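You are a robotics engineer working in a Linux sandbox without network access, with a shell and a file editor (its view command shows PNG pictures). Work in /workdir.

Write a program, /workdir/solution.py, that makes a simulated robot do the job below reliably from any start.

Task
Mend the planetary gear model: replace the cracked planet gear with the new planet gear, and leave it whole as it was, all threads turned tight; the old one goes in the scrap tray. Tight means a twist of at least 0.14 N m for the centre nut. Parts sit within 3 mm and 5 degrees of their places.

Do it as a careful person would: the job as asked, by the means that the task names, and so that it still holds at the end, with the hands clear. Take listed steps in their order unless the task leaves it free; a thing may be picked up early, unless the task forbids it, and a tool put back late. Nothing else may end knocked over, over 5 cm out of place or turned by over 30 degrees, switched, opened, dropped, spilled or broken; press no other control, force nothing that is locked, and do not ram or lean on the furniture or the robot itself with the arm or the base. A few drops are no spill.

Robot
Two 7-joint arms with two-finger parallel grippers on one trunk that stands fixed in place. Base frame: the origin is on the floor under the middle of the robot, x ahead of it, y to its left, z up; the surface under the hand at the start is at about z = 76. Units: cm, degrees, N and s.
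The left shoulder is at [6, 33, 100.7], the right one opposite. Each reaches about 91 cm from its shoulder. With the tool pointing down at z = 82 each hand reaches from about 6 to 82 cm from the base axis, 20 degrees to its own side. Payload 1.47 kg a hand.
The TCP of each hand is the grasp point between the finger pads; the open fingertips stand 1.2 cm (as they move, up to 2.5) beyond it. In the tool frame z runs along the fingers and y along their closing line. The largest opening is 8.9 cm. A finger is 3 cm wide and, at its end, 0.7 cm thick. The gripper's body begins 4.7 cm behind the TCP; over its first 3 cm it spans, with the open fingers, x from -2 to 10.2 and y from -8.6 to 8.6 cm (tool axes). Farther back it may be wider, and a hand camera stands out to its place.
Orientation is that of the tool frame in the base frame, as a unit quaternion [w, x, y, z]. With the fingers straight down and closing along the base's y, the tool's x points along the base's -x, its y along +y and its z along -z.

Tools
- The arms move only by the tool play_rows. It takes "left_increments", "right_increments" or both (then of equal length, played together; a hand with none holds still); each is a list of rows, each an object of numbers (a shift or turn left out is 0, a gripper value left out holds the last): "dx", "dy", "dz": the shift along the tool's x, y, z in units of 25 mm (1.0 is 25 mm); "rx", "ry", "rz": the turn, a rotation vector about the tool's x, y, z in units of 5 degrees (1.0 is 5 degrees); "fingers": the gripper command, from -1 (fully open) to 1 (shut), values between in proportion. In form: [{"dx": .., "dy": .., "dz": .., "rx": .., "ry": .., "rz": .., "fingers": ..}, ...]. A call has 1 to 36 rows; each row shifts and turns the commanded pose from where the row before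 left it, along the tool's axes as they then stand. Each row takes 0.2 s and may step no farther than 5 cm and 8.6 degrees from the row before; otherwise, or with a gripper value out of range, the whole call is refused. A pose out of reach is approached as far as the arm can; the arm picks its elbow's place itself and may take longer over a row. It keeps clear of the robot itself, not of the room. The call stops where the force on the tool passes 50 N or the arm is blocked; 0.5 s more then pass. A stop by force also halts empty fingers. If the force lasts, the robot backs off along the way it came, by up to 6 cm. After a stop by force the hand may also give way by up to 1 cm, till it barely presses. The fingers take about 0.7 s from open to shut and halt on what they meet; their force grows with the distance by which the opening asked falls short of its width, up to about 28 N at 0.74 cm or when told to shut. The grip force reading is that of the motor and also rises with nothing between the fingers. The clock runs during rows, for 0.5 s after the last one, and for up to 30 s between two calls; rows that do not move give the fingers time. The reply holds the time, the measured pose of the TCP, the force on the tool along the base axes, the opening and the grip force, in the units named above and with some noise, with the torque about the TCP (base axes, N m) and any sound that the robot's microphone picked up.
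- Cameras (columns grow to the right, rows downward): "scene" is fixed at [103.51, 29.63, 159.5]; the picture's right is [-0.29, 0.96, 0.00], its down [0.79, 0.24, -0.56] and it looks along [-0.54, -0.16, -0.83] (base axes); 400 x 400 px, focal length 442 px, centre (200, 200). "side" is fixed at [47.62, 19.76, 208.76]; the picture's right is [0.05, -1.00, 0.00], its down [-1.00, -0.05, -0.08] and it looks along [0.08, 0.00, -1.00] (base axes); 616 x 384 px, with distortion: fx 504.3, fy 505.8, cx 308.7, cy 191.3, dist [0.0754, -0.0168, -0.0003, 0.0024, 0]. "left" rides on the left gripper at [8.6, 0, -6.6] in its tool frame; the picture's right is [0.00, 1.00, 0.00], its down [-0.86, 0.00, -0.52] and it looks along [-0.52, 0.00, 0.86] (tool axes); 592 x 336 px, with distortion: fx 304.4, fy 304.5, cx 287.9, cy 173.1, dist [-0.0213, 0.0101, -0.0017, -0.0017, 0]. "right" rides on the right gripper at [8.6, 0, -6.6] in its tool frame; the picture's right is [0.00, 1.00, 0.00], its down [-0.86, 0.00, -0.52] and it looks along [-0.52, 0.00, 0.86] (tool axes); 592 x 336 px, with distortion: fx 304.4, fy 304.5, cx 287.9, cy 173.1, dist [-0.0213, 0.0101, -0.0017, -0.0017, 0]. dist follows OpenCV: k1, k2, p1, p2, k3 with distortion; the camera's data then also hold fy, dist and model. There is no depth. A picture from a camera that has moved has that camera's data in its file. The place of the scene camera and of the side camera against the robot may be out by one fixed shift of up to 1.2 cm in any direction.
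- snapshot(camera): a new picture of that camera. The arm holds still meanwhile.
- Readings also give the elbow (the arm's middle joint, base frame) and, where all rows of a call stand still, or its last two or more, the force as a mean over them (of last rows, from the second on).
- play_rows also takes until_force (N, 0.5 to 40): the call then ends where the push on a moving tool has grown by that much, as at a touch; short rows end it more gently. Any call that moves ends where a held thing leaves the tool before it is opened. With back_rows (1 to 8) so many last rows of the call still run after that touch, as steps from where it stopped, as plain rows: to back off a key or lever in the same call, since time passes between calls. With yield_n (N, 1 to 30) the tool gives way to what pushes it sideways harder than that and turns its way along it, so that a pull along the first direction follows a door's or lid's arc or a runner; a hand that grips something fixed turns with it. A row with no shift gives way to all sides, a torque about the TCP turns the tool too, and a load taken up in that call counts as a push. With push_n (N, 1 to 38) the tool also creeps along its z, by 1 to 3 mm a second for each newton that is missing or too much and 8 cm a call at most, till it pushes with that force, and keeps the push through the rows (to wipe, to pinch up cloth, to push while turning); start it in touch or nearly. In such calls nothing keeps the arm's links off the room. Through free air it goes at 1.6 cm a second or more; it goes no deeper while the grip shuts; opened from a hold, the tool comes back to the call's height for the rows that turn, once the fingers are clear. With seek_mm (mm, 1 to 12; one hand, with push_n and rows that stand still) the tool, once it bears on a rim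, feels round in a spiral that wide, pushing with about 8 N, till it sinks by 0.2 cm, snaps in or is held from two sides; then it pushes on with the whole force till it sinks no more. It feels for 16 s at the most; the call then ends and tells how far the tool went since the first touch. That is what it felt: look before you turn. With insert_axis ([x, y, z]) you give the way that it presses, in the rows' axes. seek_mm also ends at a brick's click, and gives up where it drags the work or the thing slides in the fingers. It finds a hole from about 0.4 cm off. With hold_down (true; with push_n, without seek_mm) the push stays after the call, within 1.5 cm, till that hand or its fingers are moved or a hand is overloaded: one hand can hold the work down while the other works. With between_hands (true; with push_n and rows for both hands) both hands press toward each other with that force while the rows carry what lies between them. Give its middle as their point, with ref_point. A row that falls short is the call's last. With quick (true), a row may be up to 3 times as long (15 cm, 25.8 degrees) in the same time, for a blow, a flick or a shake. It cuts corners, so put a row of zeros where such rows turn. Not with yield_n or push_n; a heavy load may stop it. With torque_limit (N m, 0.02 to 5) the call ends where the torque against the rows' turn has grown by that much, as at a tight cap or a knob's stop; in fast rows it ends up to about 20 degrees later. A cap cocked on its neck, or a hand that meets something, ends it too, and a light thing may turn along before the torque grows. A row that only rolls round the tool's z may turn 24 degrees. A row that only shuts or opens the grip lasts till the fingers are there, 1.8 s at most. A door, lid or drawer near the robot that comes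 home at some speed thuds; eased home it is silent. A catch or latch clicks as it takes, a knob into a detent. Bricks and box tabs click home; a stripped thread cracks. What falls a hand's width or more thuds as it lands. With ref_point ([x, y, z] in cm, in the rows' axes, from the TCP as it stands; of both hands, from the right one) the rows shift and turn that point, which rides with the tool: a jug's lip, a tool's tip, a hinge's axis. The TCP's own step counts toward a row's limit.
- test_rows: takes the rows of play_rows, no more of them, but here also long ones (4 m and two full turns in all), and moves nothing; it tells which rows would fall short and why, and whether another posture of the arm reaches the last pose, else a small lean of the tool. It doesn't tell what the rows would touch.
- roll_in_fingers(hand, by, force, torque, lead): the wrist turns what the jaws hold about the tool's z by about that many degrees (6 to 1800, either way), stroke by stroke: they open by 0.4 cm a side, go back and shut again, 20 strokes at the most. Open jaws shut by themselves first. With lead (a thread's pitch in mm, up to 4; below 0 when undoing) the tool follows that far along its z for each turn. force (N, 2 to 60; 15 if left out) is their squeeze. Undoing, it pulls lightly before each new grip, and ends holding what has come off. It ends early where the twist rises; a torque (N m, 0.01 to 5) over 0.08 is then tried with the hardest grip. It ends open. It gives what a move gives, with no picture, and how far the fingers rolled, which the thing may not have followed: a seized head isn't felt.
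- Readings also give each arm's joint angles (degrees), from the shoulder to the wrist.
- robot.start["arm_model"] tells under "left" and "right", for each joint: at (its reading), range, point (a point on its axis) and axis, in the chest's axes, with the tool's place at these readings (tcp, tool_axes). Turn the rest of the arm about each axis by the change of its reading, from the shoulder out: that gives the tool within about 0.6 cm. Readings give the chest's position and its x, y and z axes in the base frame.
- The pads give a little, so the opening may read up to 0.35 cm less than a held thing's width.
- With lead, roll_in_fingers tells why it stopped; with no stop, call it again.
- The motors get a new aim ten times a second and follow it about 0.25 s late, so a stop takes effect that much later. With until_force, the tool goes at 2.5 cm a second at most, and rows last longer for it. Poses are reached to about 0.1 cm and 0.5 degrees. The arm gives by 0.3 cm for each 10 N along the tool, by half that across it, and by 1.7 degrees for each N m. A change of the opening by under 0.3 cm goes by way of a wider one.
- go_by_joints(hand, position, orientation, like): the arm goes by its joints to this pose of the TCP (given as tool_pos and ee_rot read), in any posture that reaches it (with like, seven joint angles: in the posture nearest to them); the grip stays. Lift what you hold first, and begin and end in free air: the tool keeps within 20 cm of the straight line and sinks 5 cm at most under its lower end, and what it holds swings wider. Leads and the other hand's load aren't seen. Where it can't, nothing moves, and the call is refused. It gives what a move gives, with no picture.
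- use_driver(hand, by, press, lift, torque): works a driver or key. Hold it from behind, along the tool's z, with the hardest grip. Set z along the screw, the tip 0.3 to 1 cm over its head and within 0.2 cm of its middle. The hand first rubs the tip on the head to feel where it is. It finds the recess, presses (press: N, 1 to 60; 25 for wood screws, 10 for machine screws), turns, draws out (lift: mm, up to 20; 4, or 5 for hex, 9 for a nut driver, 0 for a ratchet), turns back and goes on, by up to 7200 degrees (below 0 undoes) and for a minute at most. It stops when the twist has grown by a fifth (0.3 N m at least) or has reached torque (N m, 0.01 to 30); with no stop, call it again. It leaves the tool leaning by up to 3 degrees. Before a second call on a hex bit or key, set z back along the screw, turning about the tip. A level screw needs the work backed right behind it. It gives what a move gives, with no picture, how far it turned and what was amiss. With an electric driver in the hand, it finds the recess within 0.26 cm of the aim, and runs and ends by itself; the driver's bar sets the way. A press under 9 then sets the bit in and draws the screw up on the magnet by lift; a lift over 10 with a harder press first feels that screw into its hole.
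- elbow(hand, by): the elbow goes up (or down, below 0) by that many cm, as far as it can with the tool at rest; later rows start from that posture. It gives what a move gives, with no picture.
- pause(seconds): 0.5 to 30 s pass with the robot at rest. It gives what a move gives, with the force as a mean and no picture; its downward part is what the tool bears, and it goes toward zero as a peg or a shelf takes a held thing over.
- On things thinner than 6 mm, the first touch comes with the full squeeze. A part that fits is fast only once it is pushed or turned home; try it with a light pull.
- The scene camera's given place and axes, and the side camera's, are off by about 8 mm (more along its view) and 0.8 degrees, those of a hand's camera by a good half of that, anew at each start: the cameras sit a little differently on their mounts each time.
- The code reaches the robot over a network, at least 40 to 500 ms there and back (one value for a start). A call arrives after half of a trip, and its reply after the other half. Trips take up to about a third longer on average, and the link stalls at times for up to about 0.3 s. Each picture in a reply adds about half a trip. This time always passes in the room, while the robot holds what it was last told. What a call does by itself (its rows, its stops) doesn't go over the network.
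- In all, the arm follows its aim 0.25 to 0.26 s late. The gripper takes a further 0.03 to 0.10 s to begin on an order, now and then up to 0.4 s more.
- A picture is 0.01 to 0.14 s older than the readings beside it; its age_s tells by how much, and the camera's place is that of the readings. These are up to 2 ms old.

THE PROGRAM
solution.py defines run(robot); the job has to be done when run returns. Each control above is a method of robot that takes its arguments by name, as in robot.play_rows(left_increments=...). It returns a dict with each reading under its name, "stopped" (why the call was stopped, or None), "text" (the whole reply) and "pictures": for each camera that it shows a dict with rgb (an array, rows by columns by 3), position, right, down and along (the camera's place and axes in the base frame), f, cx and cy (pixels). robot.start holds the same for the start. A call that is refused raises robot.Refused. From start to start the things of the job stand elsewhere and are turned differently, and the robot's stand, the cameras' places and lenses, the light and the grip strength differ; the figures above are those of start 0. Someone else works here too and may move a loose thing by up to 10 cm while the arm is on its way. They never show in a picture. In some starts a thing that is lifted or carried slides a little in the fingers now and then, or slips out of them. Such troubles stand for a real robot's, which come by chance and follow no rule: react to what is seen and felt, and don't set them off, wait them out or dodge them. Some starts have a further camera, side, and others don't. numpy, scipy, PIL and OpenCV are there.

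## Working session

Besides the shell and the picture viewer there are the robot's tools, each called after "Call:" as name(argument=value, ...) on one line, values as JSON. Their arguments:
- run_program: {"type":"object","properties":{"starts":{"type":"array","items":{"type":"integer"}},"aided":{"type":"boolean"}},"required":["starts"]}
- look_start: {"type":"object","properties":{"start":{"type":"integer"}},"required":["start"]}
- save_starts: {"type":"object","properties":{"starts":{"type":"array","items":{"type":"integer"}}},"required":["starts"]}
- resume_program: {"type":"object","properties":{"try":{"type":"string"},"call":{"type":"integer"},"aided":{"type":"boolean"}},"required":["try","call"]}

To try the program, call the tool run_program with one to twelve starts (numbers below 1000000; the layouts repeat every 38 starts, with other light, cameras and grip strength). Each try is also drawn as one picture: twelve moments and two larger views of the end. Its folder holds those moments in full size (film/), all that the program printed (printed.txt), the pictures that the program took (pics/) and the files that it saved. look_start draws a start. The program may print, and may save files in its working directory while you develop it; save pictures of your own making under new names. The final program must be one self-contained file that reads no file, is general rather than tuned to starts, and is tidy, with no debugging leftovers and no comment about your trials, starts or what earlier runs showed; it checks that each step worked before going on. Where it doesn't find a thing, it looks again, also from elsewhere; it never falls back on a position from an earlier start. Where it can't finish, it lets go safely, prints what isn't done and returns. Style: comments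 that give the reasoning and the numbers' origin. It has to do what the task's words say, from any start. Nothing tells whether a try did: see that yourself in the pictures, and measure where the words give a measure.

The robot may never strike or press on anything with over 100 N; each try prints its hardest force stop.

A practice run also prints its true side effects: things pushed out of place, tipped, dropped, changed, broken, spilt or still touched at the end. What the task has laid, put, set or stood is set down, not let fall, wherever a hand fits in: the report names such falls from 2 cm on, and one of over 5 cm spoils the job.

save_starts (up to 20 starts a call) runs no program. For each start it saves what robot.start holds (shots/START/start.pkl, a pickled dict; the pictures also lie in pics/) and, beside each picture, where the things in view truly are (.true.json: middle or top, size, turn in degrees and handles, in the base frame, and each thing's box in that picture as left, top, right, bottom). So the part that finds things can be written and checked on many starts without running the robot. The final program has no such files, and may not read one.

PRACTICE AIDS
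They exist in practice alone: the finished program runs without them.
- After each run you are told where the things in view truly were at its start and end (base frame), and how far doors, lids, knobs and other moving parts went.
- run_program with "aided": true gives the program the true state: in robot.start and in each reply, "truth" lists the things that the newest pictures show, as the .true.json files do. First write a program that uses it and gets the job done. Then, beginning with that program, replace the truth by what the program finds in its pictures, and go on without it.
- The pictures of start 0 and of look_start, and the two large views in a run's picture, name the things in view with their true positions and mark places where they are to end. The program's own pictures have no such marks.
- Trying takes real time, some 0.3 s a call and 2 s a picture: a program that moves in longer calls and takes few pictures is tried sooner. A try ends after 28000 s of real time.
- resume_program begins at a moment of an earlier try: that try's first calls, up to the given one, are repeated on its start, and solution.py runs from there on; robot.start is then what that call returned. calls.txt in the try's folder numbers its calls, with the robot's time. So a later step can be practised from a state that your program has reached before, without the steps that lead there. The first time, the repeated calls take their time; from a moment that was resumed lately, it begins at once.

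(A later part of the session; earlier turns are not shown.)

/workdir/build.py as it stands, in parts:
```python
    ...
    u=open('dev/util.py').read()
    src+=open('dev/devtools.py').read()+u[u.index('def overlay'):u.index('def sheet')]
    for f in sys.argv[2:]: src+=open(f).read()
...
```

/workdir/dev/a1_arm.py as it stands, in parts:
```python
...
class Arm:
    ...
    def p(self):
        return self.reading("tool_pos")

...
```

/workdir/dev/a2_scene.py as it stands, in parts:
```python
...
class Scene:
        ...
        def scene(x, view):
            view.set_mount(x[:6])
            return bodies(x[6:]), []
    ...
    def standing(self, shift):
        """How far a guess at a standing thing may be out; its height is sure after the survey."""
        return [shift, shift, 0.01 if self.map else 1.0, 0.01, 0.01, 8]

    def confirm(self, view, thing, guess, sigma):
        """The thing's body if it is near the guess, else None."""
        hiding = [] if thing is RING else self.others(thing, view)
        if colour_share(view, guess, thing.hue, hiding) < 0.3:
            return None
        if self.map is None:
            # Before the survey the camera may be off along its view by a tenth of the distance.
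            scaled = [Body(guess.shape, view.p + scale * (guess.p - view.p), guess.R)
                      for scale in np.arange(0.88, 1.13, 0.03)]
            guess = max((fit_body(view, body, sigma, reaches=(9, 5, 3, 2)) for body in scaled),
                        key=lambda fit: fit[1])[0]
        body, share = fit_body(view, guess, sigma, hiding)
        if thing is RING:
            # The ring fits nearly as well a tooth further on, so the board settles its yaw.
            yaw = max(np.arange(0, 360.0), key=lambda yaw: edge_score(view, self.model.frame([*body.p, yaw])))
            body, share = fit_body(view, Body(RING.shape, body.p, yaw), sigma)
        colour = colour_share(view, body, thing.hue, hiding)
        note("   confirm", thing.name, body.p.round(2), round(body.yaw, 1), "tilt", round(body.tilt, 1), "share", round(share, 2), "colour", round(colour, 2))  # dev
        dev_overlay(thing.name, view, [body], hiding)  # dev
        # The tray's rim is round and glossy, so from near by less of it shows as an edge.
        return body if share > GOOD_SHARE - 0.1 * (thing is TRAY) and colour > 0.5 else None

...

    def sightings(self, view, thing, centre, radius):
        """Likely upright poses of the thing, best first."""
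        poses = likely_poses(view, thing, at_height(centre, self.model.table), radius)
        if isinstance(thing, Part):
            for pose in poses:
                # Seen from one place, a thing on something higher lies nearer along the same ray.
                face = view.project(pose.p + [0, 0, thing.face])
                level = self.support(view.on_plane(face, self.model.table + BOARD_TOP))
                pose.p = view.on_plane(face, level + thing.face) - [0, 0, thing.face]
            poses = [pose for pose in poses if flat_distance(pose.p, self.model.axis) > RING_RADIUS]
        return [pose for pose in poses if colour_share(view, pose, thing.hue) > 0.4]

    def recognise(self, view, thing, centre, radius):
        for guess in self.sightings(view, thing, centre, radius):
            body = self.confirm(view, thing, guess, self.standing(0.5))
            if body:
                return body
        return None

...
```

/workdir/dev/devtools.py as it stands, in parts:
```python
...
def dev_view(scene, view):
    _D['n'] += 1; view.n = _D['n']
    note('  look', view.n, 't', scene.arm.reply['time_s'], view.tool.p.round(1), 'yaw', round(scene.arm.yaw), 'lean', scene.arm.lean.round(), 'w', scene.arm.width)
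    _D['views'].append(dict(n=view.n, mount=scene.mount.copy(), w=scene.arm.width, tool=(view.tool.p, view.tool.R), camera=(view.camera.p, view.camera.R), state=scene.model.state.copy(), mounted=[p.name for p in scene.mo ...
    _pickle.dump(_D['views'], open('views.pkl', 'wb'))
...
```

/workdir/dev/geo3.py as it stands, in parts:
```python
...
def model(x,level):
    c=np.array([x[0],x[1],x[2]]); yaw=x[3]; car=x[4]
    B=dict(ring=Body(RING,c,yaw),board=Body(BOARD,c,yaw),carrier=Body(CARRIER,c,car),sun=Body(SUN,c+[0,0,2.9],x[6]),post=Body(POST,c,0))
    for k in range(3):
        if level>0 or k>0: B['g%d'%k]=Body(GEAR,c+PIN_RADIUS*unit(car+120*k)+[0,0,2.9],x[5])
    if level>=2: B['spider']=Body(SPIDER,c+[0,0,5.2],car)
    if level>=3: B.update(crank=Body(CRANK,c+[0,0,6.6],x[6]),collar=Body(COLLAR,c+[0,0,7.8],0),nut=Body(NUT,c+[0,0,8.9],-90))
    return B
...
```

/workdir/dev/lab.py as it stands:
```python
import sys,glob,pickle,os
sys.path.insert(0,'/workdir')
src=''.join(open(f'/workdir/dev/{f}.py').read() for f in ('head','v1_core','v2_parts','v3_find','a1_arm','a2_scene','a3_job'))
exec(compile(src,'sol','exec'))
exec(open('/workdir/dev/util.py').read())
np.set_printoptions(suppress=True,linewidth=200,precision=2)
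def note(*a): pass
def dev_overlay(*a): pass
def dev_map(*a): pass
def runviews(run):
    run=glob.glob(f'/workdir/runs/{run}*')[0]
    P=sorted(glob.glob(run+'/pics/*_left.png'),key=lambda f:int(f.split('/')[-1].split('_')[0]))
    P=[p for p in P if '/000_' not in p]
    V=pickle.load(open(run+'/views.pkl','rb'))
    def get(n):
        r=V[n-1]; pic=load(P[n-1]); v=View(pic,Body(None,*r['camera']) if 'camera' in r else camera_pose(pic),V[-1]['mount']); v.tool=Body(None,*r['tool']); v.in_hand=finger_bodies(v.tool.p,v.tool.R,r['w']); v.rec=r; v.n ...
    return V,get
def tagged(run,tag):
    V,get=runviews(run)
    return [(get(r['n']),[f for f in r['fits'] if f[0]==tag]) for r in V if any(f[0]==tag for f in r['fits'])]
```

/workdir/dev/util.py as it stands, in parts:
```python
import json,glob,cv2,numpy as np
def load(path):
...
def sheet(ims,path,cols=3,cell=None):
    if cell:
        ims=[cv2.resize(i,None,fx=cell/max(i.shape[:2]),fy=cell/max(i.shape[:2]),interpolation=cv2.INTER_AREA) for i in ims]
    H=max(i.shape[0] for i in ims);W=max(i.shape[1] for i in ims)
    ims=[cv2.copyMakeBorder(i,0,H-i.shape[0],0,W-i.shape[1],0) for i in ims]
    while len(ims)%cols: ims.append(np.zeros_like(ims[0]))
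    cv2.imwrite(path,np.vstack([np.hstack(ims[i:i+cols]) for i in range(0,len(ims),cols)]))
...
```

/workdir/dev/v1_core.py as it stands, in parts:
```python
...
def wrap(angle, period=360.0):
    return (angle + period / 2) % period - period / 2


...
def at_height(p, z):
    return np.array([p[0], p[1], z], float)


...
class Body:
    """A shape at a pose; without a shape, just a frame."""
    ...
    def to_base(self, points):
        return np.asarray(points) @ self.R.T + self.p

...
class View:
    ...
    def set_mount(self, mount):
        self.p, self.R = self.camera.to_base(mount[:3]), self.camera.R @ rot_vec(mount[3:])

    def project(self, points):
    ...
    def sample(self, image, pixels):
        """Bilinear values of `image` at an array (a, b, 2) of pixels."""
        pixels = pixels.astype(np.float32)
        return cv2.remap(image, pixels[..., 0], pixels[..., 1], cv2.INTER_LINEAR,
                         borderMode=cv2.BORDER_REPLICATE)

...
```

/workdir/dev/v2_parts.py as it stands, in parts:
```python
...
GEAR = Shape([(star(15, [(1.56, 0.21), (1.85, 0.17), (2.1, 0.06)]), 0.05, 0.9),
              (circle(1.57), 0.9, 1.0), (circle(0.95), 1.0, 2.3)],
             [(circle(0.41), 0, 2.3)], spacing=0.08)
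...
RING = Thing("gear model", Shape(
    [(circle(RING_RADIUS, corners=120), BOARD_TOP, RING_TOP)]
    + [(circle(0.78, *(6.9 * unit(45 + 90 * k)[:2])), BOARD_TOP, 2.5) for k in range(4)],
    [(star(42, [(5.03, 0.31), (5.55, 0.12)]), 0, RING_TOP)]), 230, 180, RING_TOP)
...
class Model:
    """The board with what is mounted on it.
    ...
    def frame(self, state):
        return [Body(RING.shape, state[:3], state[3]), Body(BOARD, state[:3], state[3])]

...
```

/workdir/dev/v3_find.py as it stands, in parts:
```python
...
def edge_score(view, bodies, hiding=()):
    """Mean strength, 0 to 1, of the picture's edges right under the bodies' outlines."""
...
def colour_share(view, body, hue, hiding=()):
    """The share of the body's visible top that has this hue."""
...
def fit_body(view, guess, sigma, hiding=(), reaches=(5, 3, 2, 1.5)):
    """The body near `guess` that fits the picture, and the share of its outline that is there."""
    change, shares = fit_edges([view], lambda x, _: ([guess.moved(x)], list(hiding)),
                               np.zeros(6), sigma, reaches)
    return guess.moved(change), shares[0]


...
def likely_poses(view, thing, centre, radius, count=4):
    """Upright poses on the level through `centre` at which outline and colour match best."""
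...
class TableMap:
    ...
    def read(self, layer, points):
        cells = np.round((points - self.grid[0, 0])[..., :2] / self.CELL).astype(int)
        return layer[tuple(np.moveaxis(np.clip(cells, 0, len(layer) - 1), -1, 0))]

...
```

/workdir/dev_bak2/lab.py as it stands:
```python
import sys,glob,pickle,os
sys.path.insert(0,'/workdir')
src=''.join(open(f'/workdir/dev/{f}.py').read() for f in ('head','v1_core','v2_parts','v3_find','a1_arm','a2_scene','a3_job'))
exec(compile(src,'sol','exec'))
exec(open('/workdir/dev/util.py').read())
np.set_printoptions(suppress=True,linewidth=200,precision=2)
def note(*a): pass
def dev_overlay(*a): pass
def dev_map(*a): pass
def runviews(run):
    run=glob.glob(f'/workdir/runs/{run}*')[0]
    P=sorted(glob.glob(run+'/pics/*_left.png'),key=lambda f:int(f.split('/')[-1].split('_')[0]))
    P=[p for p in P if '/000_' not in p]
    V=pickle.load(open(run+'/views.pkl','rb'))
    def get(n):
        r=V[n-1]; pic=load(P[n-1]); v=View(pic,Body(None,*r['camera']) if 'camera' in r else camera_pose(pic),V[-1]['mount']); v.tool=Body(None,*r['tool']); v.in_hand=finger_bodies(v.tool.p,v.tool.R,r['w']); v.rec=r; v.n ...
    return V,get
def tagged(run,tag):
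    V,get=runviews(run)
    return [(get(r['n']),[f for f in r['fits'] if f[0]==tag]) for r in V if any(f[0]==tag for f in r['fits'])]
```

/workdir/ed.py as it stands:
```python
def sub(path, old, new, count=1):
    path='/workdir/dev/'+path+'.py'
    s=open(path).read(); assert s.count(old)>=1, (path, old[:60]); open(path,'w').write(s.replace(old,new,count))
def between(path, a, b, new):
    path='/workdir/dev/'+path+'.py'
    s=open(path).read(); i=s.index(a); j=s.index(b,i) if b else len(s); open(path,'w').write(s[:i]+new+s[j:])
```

```bash
cd /workdir; cat > cl.sh <<'E'
#!/bin/bash
# cl.sh run pattern [width]
sed 's/  */ /g; s/\[ /[/g; s/ \]/]/g' runs/$1/log.txt | grep -E "$2" | cut -c1-${3:-140}
E
chmod +x cl.sh; ./cl.sh 024_start2 "DROP|examined|MISHAP|rescue|park |STOP|=====|END|survey|touch"; echo; ./cl.sh 024_start12 "DROP|examined|MISHAP|rescue|park |STOP|grip|pose cost|confirm" | sed -n '8,26p'; head -14 runs/024_start2/log.txt | cut -c1-120
```

```text
===== getting ready t 0.0
===== surveying the table t 7.2
MISHAP surveying the table the model is no longer where it was seen
survey [0.22 -0.47 0.94 0.46 -0.61 0.39] [61.8 25.97 76.01 -90.67 -0. 0.07 60.13 57.75] [0.84 0.94 0.77 0.81 0.72 0.71 0.49 0.75 0.89 0.66 0
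===== taking the centre nut off t 193.8
 park [48.1 16.7 76.] 311 [1. 0.]
DROP centre nut dist 6.8 height 7.0 [56.18 22.06 85.67]
MISHAP taking the centre nut off dropped on purpose
 examined centre nut [56. 22.2 83.6] [55.96 23.75 79.18] tilt 79 score 0.0
 examined centre nut [61.4 26.3 85.8] [63.66 23.48 84.89] tilt 18 score 0.0
 examined centre nut [45.2 52.9 77.] [42.61 54.05 79.65] tilt 48 score 0.0
 examined centre nut [47.7 20.1 77.] [46.98 19.09 76.] tilt 2 score 0.88
===== taking the crank collar off t 492.6
 park [50.1 11.2 76.] 179 [-1. 0.]
DROP crank collar dist 9.9 height 4.9 [55.63 18.24 83.59]
MISHAP taking the crank collar off dropped on purpose
 examined crank collar [55.6 18.3 81.3] [55.9 18.75 79.18] tilt 89 score 0.85
 rescue cost 19
 park [50.1 11.2 76.] 214 [28. -42.]
 touch 0.94
 examined crank collar [50.1 11.3 77.6] [49.24 10.68 75.97] tilt 3 score 0.93
===== taking the sun crank off t 619.8
 park [46.6 26. 76.] 151 [-1. -3.]
DROP sun crank dist 9.5 height 5.2 [52.02 26.61 83.89]
MISHAP taking the sun crank off dropped on purpose
 examined sun crank [54.9 24.9 82.1] [50.85 25.24 81.44] tilt 98 score 0.0
 examined sun crank [64.8 25.1 79.7] [59.66 27.38 78.37] tilt 46 score 0.0
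 examined sun crank [48.3 26.5 77.] [45.8 26.51 76.] tilt 2 score 0.83
===== taking the spider off t 797.9
 park [61.3 8.5 76.] 180 [-1. -1.]
DROP spider dist 8.2 height 7.3 [61.53 17.88 85.74]
MISHAP taking the spider off dropped on purpose
 examined spider [61.5 19.2 83.7] [63.28 18.21 80.66] tilt 79 score 0.0
 examined spider [61.8 27. 80.8] [65.32 29.88 84.09] tilt 132 score 0.0
 examined spider [61.4 14.6 77.] [61.44 14.06 78.43] tilt 159 score 0.7
 rescue cost 131
 park [61.3 8.5 76.] 216 [29. -40.]
 touch 0.07
 examined spider [61.3 8.5 78.7] [62.29 9.49 75.95] tilt 0 score 0.8
===== scrapping the cracked gear t 1062.5
DROP cracked planet gear dist 8.5 height 5.0 [68.78 30.72 84.75]
MISHAP scrapping the cracked gear dropped on purpose
 examined cracked planet gear [68.8 30.7 81.7] [70.06 31.12 76.09] tilt 4 score 0.56
 rescue cost 446
 park [47.8 32. 76.] 239 [-4. 3.]
 touch 0.07
 examined cracked planet gear [47.8 31.9 76.9] [48.18 32.25 76.02] tilt 1 score 0.88
 touch -0.02
===== putting the new planet gear on t 1238.6
DROP new planet gear dist 6.8 height 7.5 [63.83 19.43 87.26]
MISHAP putting the new planet gear on dropped on purpose
 examined new planet gear [63.8 19.5 84.3] [63.93 19.21 79.33] tilt 35 score 0.84
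 rescue cost 3
 park [61.1 41.2 76.] 249 [9. -4.]
 touch 0.12
 examined new planet gear [61.1 41.3 76.9] [61.16 41.32 76.] tilt 1 score 0.85
===== putting the spider on t 1414.4
MISHAP putting the spider on the fingers missed the spider
DROP spider dist 9.0 height 7.3 [59.71 17.28 85.71]
MISHAP putting the spider on dropped on purpose
 examined spider [59.7 18.6 83.8] [57.08 15.5 78.51] tilt 65 score 0.0
 examined spider [56.4 5.4 77.] [58.57 9.07 77.66] tilt 121 score 0.0
 examined spider [59.5 14.2 77.] [59.42 14.08 77.42] tilt 20 score 0.84
 rescue cost 7
 park [55.6 43.5 76.] 252 [-5. 2.]
 touch 0.21
 examined spider [55.5 43.5 76.7] [54.42 43.37 75.96] tilt 0 score 0.72
===== putting the sun crank on t 1736.3
DROP sun crank dist 10.9 height 5.0 [50.78 26.39 83.78]
MISHAP putting the sun crank on dropped on purpose
 examined sun crank [54.1 25.2 82.4] [51. 24.25 80.19] tilt 96 score 0.0
 examined sun crank [48.3 26.1 77.] [47.21 26.33 76.41] tilt 21 score 0.83
 rescue cost 1
 park [46.6 26. 76.] 230 [4. -3.]
 touch 0.06
 examined sun crank [46.6 26. 77.1] [44.31 23.2 76.] tilt 1 score 0.89
===== putting the crank collar on t 1991.2
DROP crank collar dist 9.9 height 4.9 [55.48 18.36 83.57]
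MISHAP putting the crank collar on dropped on purpose
 examined crank collar [55.5 18.4 81.3] [55.45 18.37 78.09] tilt 2 score 0.92
===== screwing the nut on t 2093.7
DROP centre nut dist 6.5 height 6.9 [55.72 23.1 85.61]
MISHAP screwing the nut on dropped on purpose
 examined centre nut [55.7 23.1 83.5] [56.96 25.57 79.35] tilt 110 score 0.51
 rescue cost 228
MISHAP screwing the nut on the centre nut has left the fingers
 examined centre nut [56.5 25.5 79.8] [57.11 24.88 78.91] tilt 93 score 0.49
 rescue cost 396
MISHAP screwing the nut on the fingers missed the centre nut
 examined centre nut [56.5 24.8 78.9] [55.53 24.41 78.59] tilt 87 score 0.59
 rescue cost 343
MISHAP screwing the nut on the centre nut has left the fingers
 examined centre nut [56. 24.4 79.4] [56.74 22.99 80.15] tilt 106 score 0.0
 examined centre nut [48.8 52.5 77.] [48.17 56.11 79.92] tilt 135 score 0.0
 examined centre nut [41.1 37. 77.] [37.63 38.59 78.62] tilt 129 score 0.0
 examined centre nut [58.5 24.8 79.7] [57.26 22.41 78.29] tilt 73 score 0.58
 rescue cost 491
MISHAP screwing the nut on the fingers missed the centre nut
 examined centre nut [56.8 22.1 78.5] [56.38 22.94 80.45] tilt 117 score 0.0
 examined centre nut [48.9 52.7 77.] [47.76 54.63 79.52] tilt 46 score 0.0
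 examined centre nut [41.1 37.2 77.] [38.71 38.73 77.8] tilt 52 score 0.0
 examined centre nut [60.1 25.1 84.8] [56.52 23.56 80.3] tilt 109 score 0.0
 examined centre nut [46.2 20.7 77.] [45.21 21.59 75.97] tilt 2 score 0.85
 STOP 2846.3 stopped in row 21 (left hand): the torque grew by the amount asked; the commanded pose is now the measured one [] [61.75 26.06 
===== checking that the cracked gear is still in the tray t 2906.1
END t 2924.2 cpu 1122 pictures 201

 confirm centre nut [56.81 16. 84.99] -88.0 tilt 0.8 share 0.79 colour 0.82
 pose cost 30
grip [56.81 16.02 87.68] 32 [-0. 0.] w 2.6 2.6 F [0.3 -0.4 0.]
 pose cost 18
 park [50.3 1.5 76.] 304 [-0. 1.]
DROP centre nut dist 7.9 height 6.7 [53.57 8.87 85.45]
MISHAP taking the centre nut off dropped on purpose
 examined centre nut [53.6 8.9 83.4] [53.36 8.59 78.13] tilt 2 score 1.0
 confirm centre nut [53.31 8.58 78.11] 31.0 tilt 0.0 share 0.87 colour 0.81
 pose cost 1553
MISHAP taking the centre nut off the left hand was stopped
 confirm centre nut [53.33 8.57 78.11] 30.6 tilt 0.0 share 0.79 colour 0.8
 pose cost 1557
MISHAP taking the centre nut off the left hand was stopped
 confirm centre nut [53.34 8.58 78.11] 30.3 tilt 0.0 share 0.84 colour 0.8
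 pose cost 1557
MISHAP taking the centre nut off the left hand was stopped
 confirm centre nut [53.31 8.63 78.11] 29.8 tilt 0.0 share 0.85 colour 0.8
 pose cost 1558
===== getting ready t 0.0
===== surveying the table t 7.2
  look 1 t 10.5 [ 61.9  14.9 109. ] yaw 162 lean [ -8. -24.] w 8.9
   sighting gear model [61.1 26.2 77. ] 0.89
  look 2 t 14.7 [61.2 26.2 91. ] yaw 162 lean [0. 0.] w 8.9
   confirm gear model [61.7  26.1  77.11] -90.9 tilt 0.0 share 0.69 colour 0.82
  look 3 t 30.6 [61.7 26.1 90.9] yaw 38 lean [0. 0.] w 8.9
   confirm gear model [61.85 26.   77.15] -90.0 tilt 0.0 share 0.74 colour 0.84
  look 4 t 45.0 [61.7 26.  91. ] yaw 128 lean [0. 0.] w 8.9
   confirm gear model [60.48 27.26 73.86] 10.0 tilt 0.0 share 0.45 colour 0.48
MISHAP surveying the table the model is no longer where it was seen
  look 5 t 59.6 [61.7 26.  91. ] yaw 128 lean [0. 0.] w 8.9
   confirm gear model [60.79 27.28 74.5 ] 115.9 tilt 0.0 share 0.47 colour 0.53
  look 6 t 74.4 [ 61.7  26.1 109. ] yaw 173 lean [ -3. -25.] w 8.9
```

```bash
cd /workdir && python - <<'E'
import glob,re,cv2,sys
exec(open('/workdir/dev/util.py').read().split("CAM_R")[0].replace("import json","import json"))
fs=sorted(glob.glob('runs/024_start2/o*fallen*'),key=lambda f:int(f.split('/')[-1].split('_')[1]))[1::3]
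log=[l for l in open('runs/024_start2/log.txt') if 'examined' in l]
ims=[]
for f,l in zip(fs,log):
    if not l.strip().endswith('score 0.0'): ims.append(cv2.imread(f))
ims.append(cv2.imread(sorted(glob.glob('runs/024_start12/o*fallen*'))[1]))
ims.append(cv2.imread(glob.glob('runs/024_start2/o004*')[0]))
sheet(ims,'/tmp/m.png',6,200)
E
```

```text
(no output)
```

View /tmp/m.png

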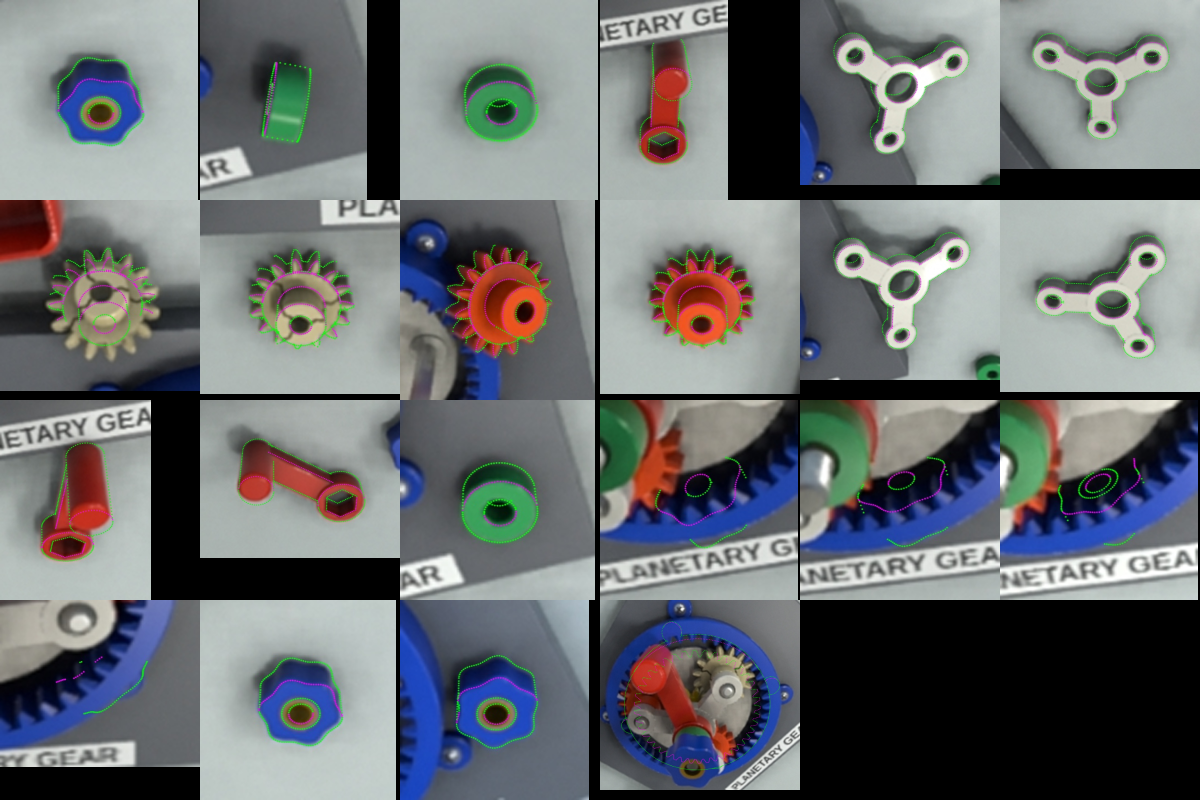

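```bash
cd /workdir && python - <<'E'
from ed import *
between('a2_scene', "        if self.map is None:\n            # Before the survey", "        body, share = fit_body(view, guess, sigma, hiding)", "")
between('a2_scene', "    def sightings(self", "        if isinstance(thing, Part):", '''    def sightings(self, view, thing, centre, radius):
        """Likely upright poses of the thing, best first."""
        poses = likely_poses(view, thing, at_height(centre, self.model.table), radius)
        if self.map is None and radius < 20:
            # Before the survey the camera may be 2 cm off along its view, which tells in a near one.
            poses = [likely_poses(view, thing, at_height(centre, self.model.table + lift), radius)[0]
                     for lift in np.arange(-2.4, 2.5, 0.4)]
            poses.sort(key=lambda pose: -fit_body(view, pose, self.standing(0.5))[1])
''')
sub('devtools', "held=scene.held and scene.held.name,", "held=scene.held and scene.held.name, loose={k.name: (b.p, b.R) for k, b in scene.loose.items()},")
E
cat > /tmp/t4.py <<'E'
exec(open('/workdir/dev/lab.py').read())
import time
class A: pass
for run,ns in (('023_start2',(2,4,7,12)),('024_start2',(2,3,4,5)),('023_start30',(3,4,5,6)),('023_start9',(3,4,5,6))):
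    V,get=runviews(run)
    for extra in ((0,) if 'start2' in run else (-2,2)):
        out=[]
        for n in ns:
            v=get(n); v.set_mount(np.array([0.4*extra/2,-0.4*extra/2,extra,0,0,0.]))
            s=Scene.__new__(Scene); s.model=Model(); s.map=None; s.loose={}; s.held=None
            sh=[]
            def note(*a): sh.append(a[-3])
            t=time.time(); b=s.recognise(v,RING,v.tool.p,10 if n%2 else 3)
            out.append((None if b is None else (b.p.round(1).tolist(),round(b.yaw)),float(sh[-1]),len(sh),round(time.time()-t)))
        print(run,extra,*out)
E
python /tmp/t4.py
```

```text
023_start2 0 (([61.7, 26.1, 77.1], -91), 0.72, 1, 13) (([61.7, 26.0, 77.2], -90), 0.75, 1, 12) (([61.7, 26.1, 77.1], -91), 0.65, 1, 15) (([61.7, 26.0, 77.2], -90), 0.7, 1, 12)
024_start2 0 (([61.7, 26.1, 77.1], -91), 0.69, 1, 12) (([61.8, 26.0, 77.1], -90), 0.74, 1, 12) (([61.8, 26.0, 77.2], -90), 0.8, 1, 13) (([61.8, 26.0, 77.2], -90), 0.79, 1, 15)
023_start30 -2 (([66.2, 20.4, 78.0], -89), 0.72, 1, 14) (([67.4, 20.4, 78.0], -89), 0.79, 1, 13) (([67.4, 21.5, 78.0], -90), 0.73, 1, 15) (([66.2, 21.6, 78.0], -89), 0.76, 1, 13)
023_start30 2 (([66.9, 21.8, 74.2], -89), 0.72, 1, 14) (([65.9, 21.1, 74.2], -89), 0.79, 1, 13) (([66.7, 20.1, 74.2], -90), 0.73, 1, 14) (([67.7, 20.9, 74.2], -89), 0.77, 1, 12)
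023_start9 -2 (([66.1, 15.1, 77.3], -90), 0.78, 1, 14) (([67.7, 15.2, 77.3], -90), 0.8, 1, 12) (([67.5, 16.8, 77.4], -90), 0.72, 1, 16) (([65.9, 16.7, 77.4], -90), 0.82, 1, 12)
023_start9 2 (([66.9, 16.5, 73.5], -90), 0.78, 1, 14) (([66.3, 16.1, 73.5], -90), 0.8, 1, 13) (([66.7, 15.5, 73.5], -90), 0.73, 1, 14) (([67.3, 15.9, 73.5], -90), 0.81, 1, 11)
```

```bash
cd /workdir && python - <<'E'
from ed import *
sub('a2_scene', "yaw = max(np.arange(0, 360.0), key=lambda yaw: edge_score(view, self.model.frame([*body.p, yaw])))",
 "yaw = max(body.yaw + np.arange(84) * 360 / 84,\n                      key=lambda yaw: edge_score(view, self.model.frame([*body.p, yaw])))")
E
python /tmp/t4.py | cut -c1-170 | head -4; grep -n -B13 "examined cracked" runs/024_start2/log.txt | head -15 | cut -c1-110; cat > /tmp/t5.py <<'E'
exec(open('/workdir/dev/lab.py').read())
V,get=runviews('024_start2')
for v,f in tagged('024_start2','fallen cracked planet gear')[:3]+tagged('024_start2','fallen spider')[6:7]:
    total=v.smooth.sum(2); white=np.median(v.smooth[total>=np.percentile(total,67)],axis=0)
    b=Body(GEAR,f[0][1],f[0][2]); px=v.project(b.to_base([[1.2,0,1],[-1.2,0,1],[0,1.2,1],[0,-1.2,1]]))
    r,g,bl=(v.sample(v.smooth,px[None])[0]/white).T
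    c=(r-(g+bl)/2+0.866j*(g-bl))/(r+g+bl+0.15); print(v.n,np.abs(c),np.degrees(np.angle(c)).round(),r+g+bl)
for run in ('023_start3','023_start5','023_start7','023_start8','023_start9','023_start11','023_start30','022_start0','022_start1','022_start6'):
  for v,f in tagged(run,'cracked planet gear'):
    total=v.smooth.sum(2); white=np.median(v.smooth[total>=np.percentile(total,67)],axis=0)
    b=Body(GEAR,f[0][1],f[0][2]); print(run,round(colour_share(v,b,None),2),round(colour_share(v,b,45),2),end=' | ')
  print()
E
python /tmp/t5.py
```

```text
023_start2 0 (([61.7, 26.1, 77.1], -91), 0.73, 1, 6) (([61.7, 26.0, 77.2], -90), 0.75, 1, 7) (([61.7, 26.1, 77.1], -91), 0.64, 1, 8) (([61.7, 26.0, 77.2], -90), 0.7, 1, 7
024_start2 0 (([61.7, 26.1, 77.1], -91), 0.69, 1, 7) (([61.8, 26.0, 77.1], -90), 0.74, 1, 9) (([61.8, 26.0, 77.2], -90), 0.8, 1, 8) (([61.8, 26.0, 77.2], -90), 0.79, 1, 1
023_start30 -2 (([66.2, 20.4, 78.0], -89), 0.72, 1, 9) (([67.4, 20.4, 78.0], -89), 0.79, 1, 7) (([67.4, 21.5, 78.0], -90), 0.73, 1, 9) (([66.2, 21.6, 78.0], -89), 0.77, 1
023_start30 2 (([66.9, 21.8, 74.2], -89), 0.72, 1, 9) (([65.9, 21.1, 74.2], -89), 0.79, 1, 6) (([66.7, 20.1, 74.1], -90), 0.73, 1, 8) (([67.7, 20.9, 74.2], -89), 0.76, 1,
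327-  look 82 t 1118.0 [72.8 30.5 91. ] yaw 178 lean [0. 0.] w 8.88
328-  look 83 t 1122.5 [67.  34.2 91. ] yaw 298 lean [0. 0.] w 8.88
329-     fit [70.   33.11 82.81] tilt 132 share 0.32 colour 0.99
330-     fit [72.15 31.15 76.4 ] tilt 79 share 0.37 colour 0.91
331-     fit [70.17 33.58 81.91] tilt 108 share 0.32 colour 0.95
332-     fit [68.58 33.69 80.58] tilt 78 share 0.24 colour 0.99
333-     fit [68.96 34.24 81.17] tilt 60 share 0.27 colour 0.98
334-     fit [72.09 30.44 77.04] tilt 92 share 0.43 colour 0.95
335-     fit [70.06 31.12 76.09] tilt 4 share 0.48 colour 0.99
336-     fit [69.48 30.55 78.11] tilt 4 share 0.27 colour 0.95
337-     fit [68.66 33.61 78.25] tilt 4 share 0.17 colour 0.94
338-     fit [66.49 33.27 78.09] tilt 6 share 0.13 colour 0.9
339-     fit [61.59 22.55 79.  ] tilt 4 share 0.3 colour 0.61
340:   examined cracked planet gear [68.8 30.7 81.7] [70.06 31.12 76.09] tilt 4 score 0.56
--
81 [0.11 0.02 0.08 0.1 ] [  39. -115.   39.   37.] [1.83 1.08 0.93 1.72]
82 [0.09 0.09 0.08 0.1 ] [41. 41. 38. 41.] [1.53 1.98 1.57 1.4 ]
83 [0.09 0.01 0.02 0.1 ] [ 40. -99.  34.  39.] [1.68 1.39 0.88 2.36]
70 [0.03 0.03 0.03 0.02] [26. 26. 31. 44.] [3.46 2.93 1.94 1.1 ]
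023_start3 1.0 0.17 | 023_start3 1.0 0.32 | 
023_start5 1.0 0.2 | 023_start5 1.0 0.19 | 023_start5 1.0 0.19 | 023_start5 1.0 0.3 | 
023_start7 1.0 0.17 | 023_start7 1.0 0.35 | 
023_start8 1.0 0.19 | 023_start8 1.0 0.37 | 
023_start9 1.0 0.2 | 023_start9 1.0 0.34 | 
023_start11 1.0 0.2 | 023_start11 1.0 0.32 | 
023_start30 1.0 0.21 | 023_start30 1.0 0.14 | 
022_start0 1.0 0.18 | 022_start0 1.0 0.3 | 
022_start1 1.0 0.2 | 022_start1 1.0 0.32 | 
022_start6 0.99 0.17 | 022_start6 1.0 0.17 | 
```

```bash
cd /workdir && cat > /tmp/t6.py <<'E'
exec(open('/workdir/dev/lab.py').read())
def cream(v,lo=0.03,w=0.04):
    total=v.smooth.sum(2); white=np.median(v.smooth[total>=np.percentile(total,67)],axis=0)
    r,g,b=np.moveaxis(v.smooth/white,2,0)
    c=(r-(g+b)/2+0.866j*(g-b))/(r+g+b+0.15)
    return (np.clip((np.abs(c)-lo)/w,0,1)*(np.abs(wrap(np.degrees(np.angle(c))-42))<30)*(np.abs(c)<0.25)*(r+g+b>0.5)).astype(np.float32)
ims=[]
for run in ('023_start3','023_start5','023_start7','023_start8','023_start9','023_start11','023_start30','022_start0','022_start1','022_start6','024_start2'):
  T=tagged(run,'cracked planet gear')
  for v,f in T:
    L=cream(v); v.likeness=lambda h:L
    b=Body(GEAR,f[0][1],f[0][2]); print(run[4:],round(colour_share(v,b,45),2),round(L.mean(),3),end=' | ')
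  print()
  v=T[0][0]; ims.append(np.hstack([v.rgb[:,100:500,::-1],np.dstack([cream(v)[:,100:500]*255]*3)]).astype(np.uint8))
sheet(ims[:9],'/tmp/m.png',3,400)
E
python /tmp/t6.py
```

```text
start3 0.88 0.029 | start3 1.0 0.129 | 
start5 0.88 0.035 | start5 0.99 0.088 | start5 0.99 0.085 | start5 1.0 0.056 | 
start7 0.93 0.03 | start7 1.0 0.101 | 
start8 0.88 0.035 | start8 1.0 0.128 | 
start9 0.9 0.038 | start9 1.0 0.079 | 
start11 0.89 0.026 | start11 1.0 0.105 | 
start30 0.89 0.034 | start30 1.0 0.055 | 
start0 0.88 0.028 | start0 1.0 0.105 | 
start1 0.9 0.032 | start1 1.0 0.085 | 
start6 0.87 0.041 | start6 1.0 0.105 | 
start2 0.88 0.029 | start2 0.0 0.022 | start2 0.99 0.052 | start2 1.0 0.018 | 
```

View /tmp/m.png

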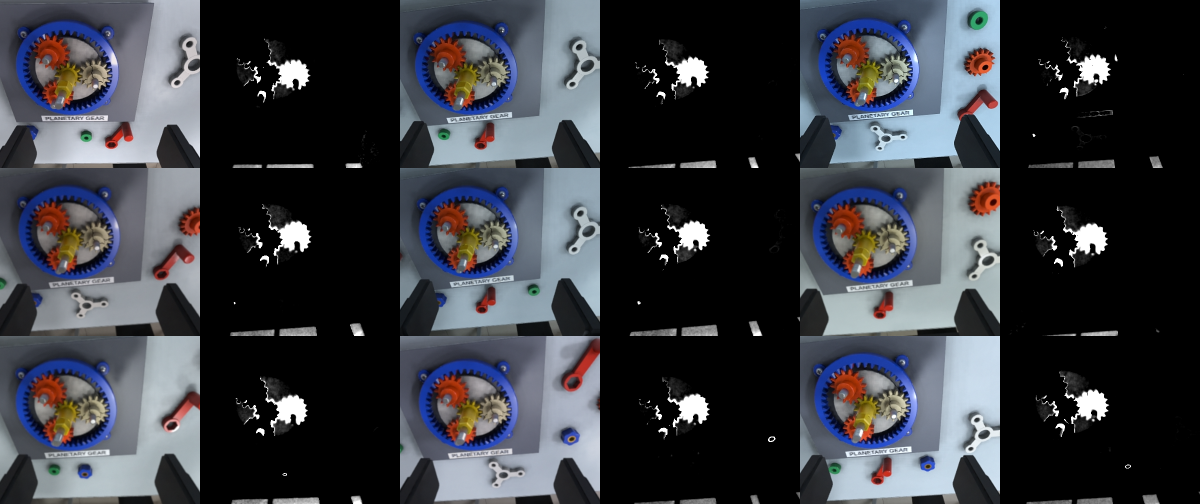

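```bash
cd /workdir; ls; wc -l dev/*.py
```

```text
aided.py
body.py
build.py
cl.sh
dev
dev_bak1
dev_bak2
ed.py
lg.sh
lib.py
looks.py
mont.py
pics
probe_head.py
runs
shots
sm.sh
sol_019_dev.py
solution.py
start0
summ.py
summ.txt
summ2.py
   174 dev/a1_arm.py
   372 dev/a2_scene.py
   590 dev/a3_job.py
    33 dev/devtools.py
    35 dev/geo1.py
    22 dev/geo2.py
    30 dev/geo3.py
    14 dev/head.py
    20 dev/lab.py
    20 dev/probe_cam.py
    23 dev/probe_drop.py
    51 dev/probe_nut.py
    50 dev/probe_nut2.py
    42 dev/probe_press.py
    19 dev/t_search.py
    57 dev/util.py
   367 dev/v1_core.py
   141 dev/v2_parts.py
   192 dev/v3_find.py
  2252 total
```

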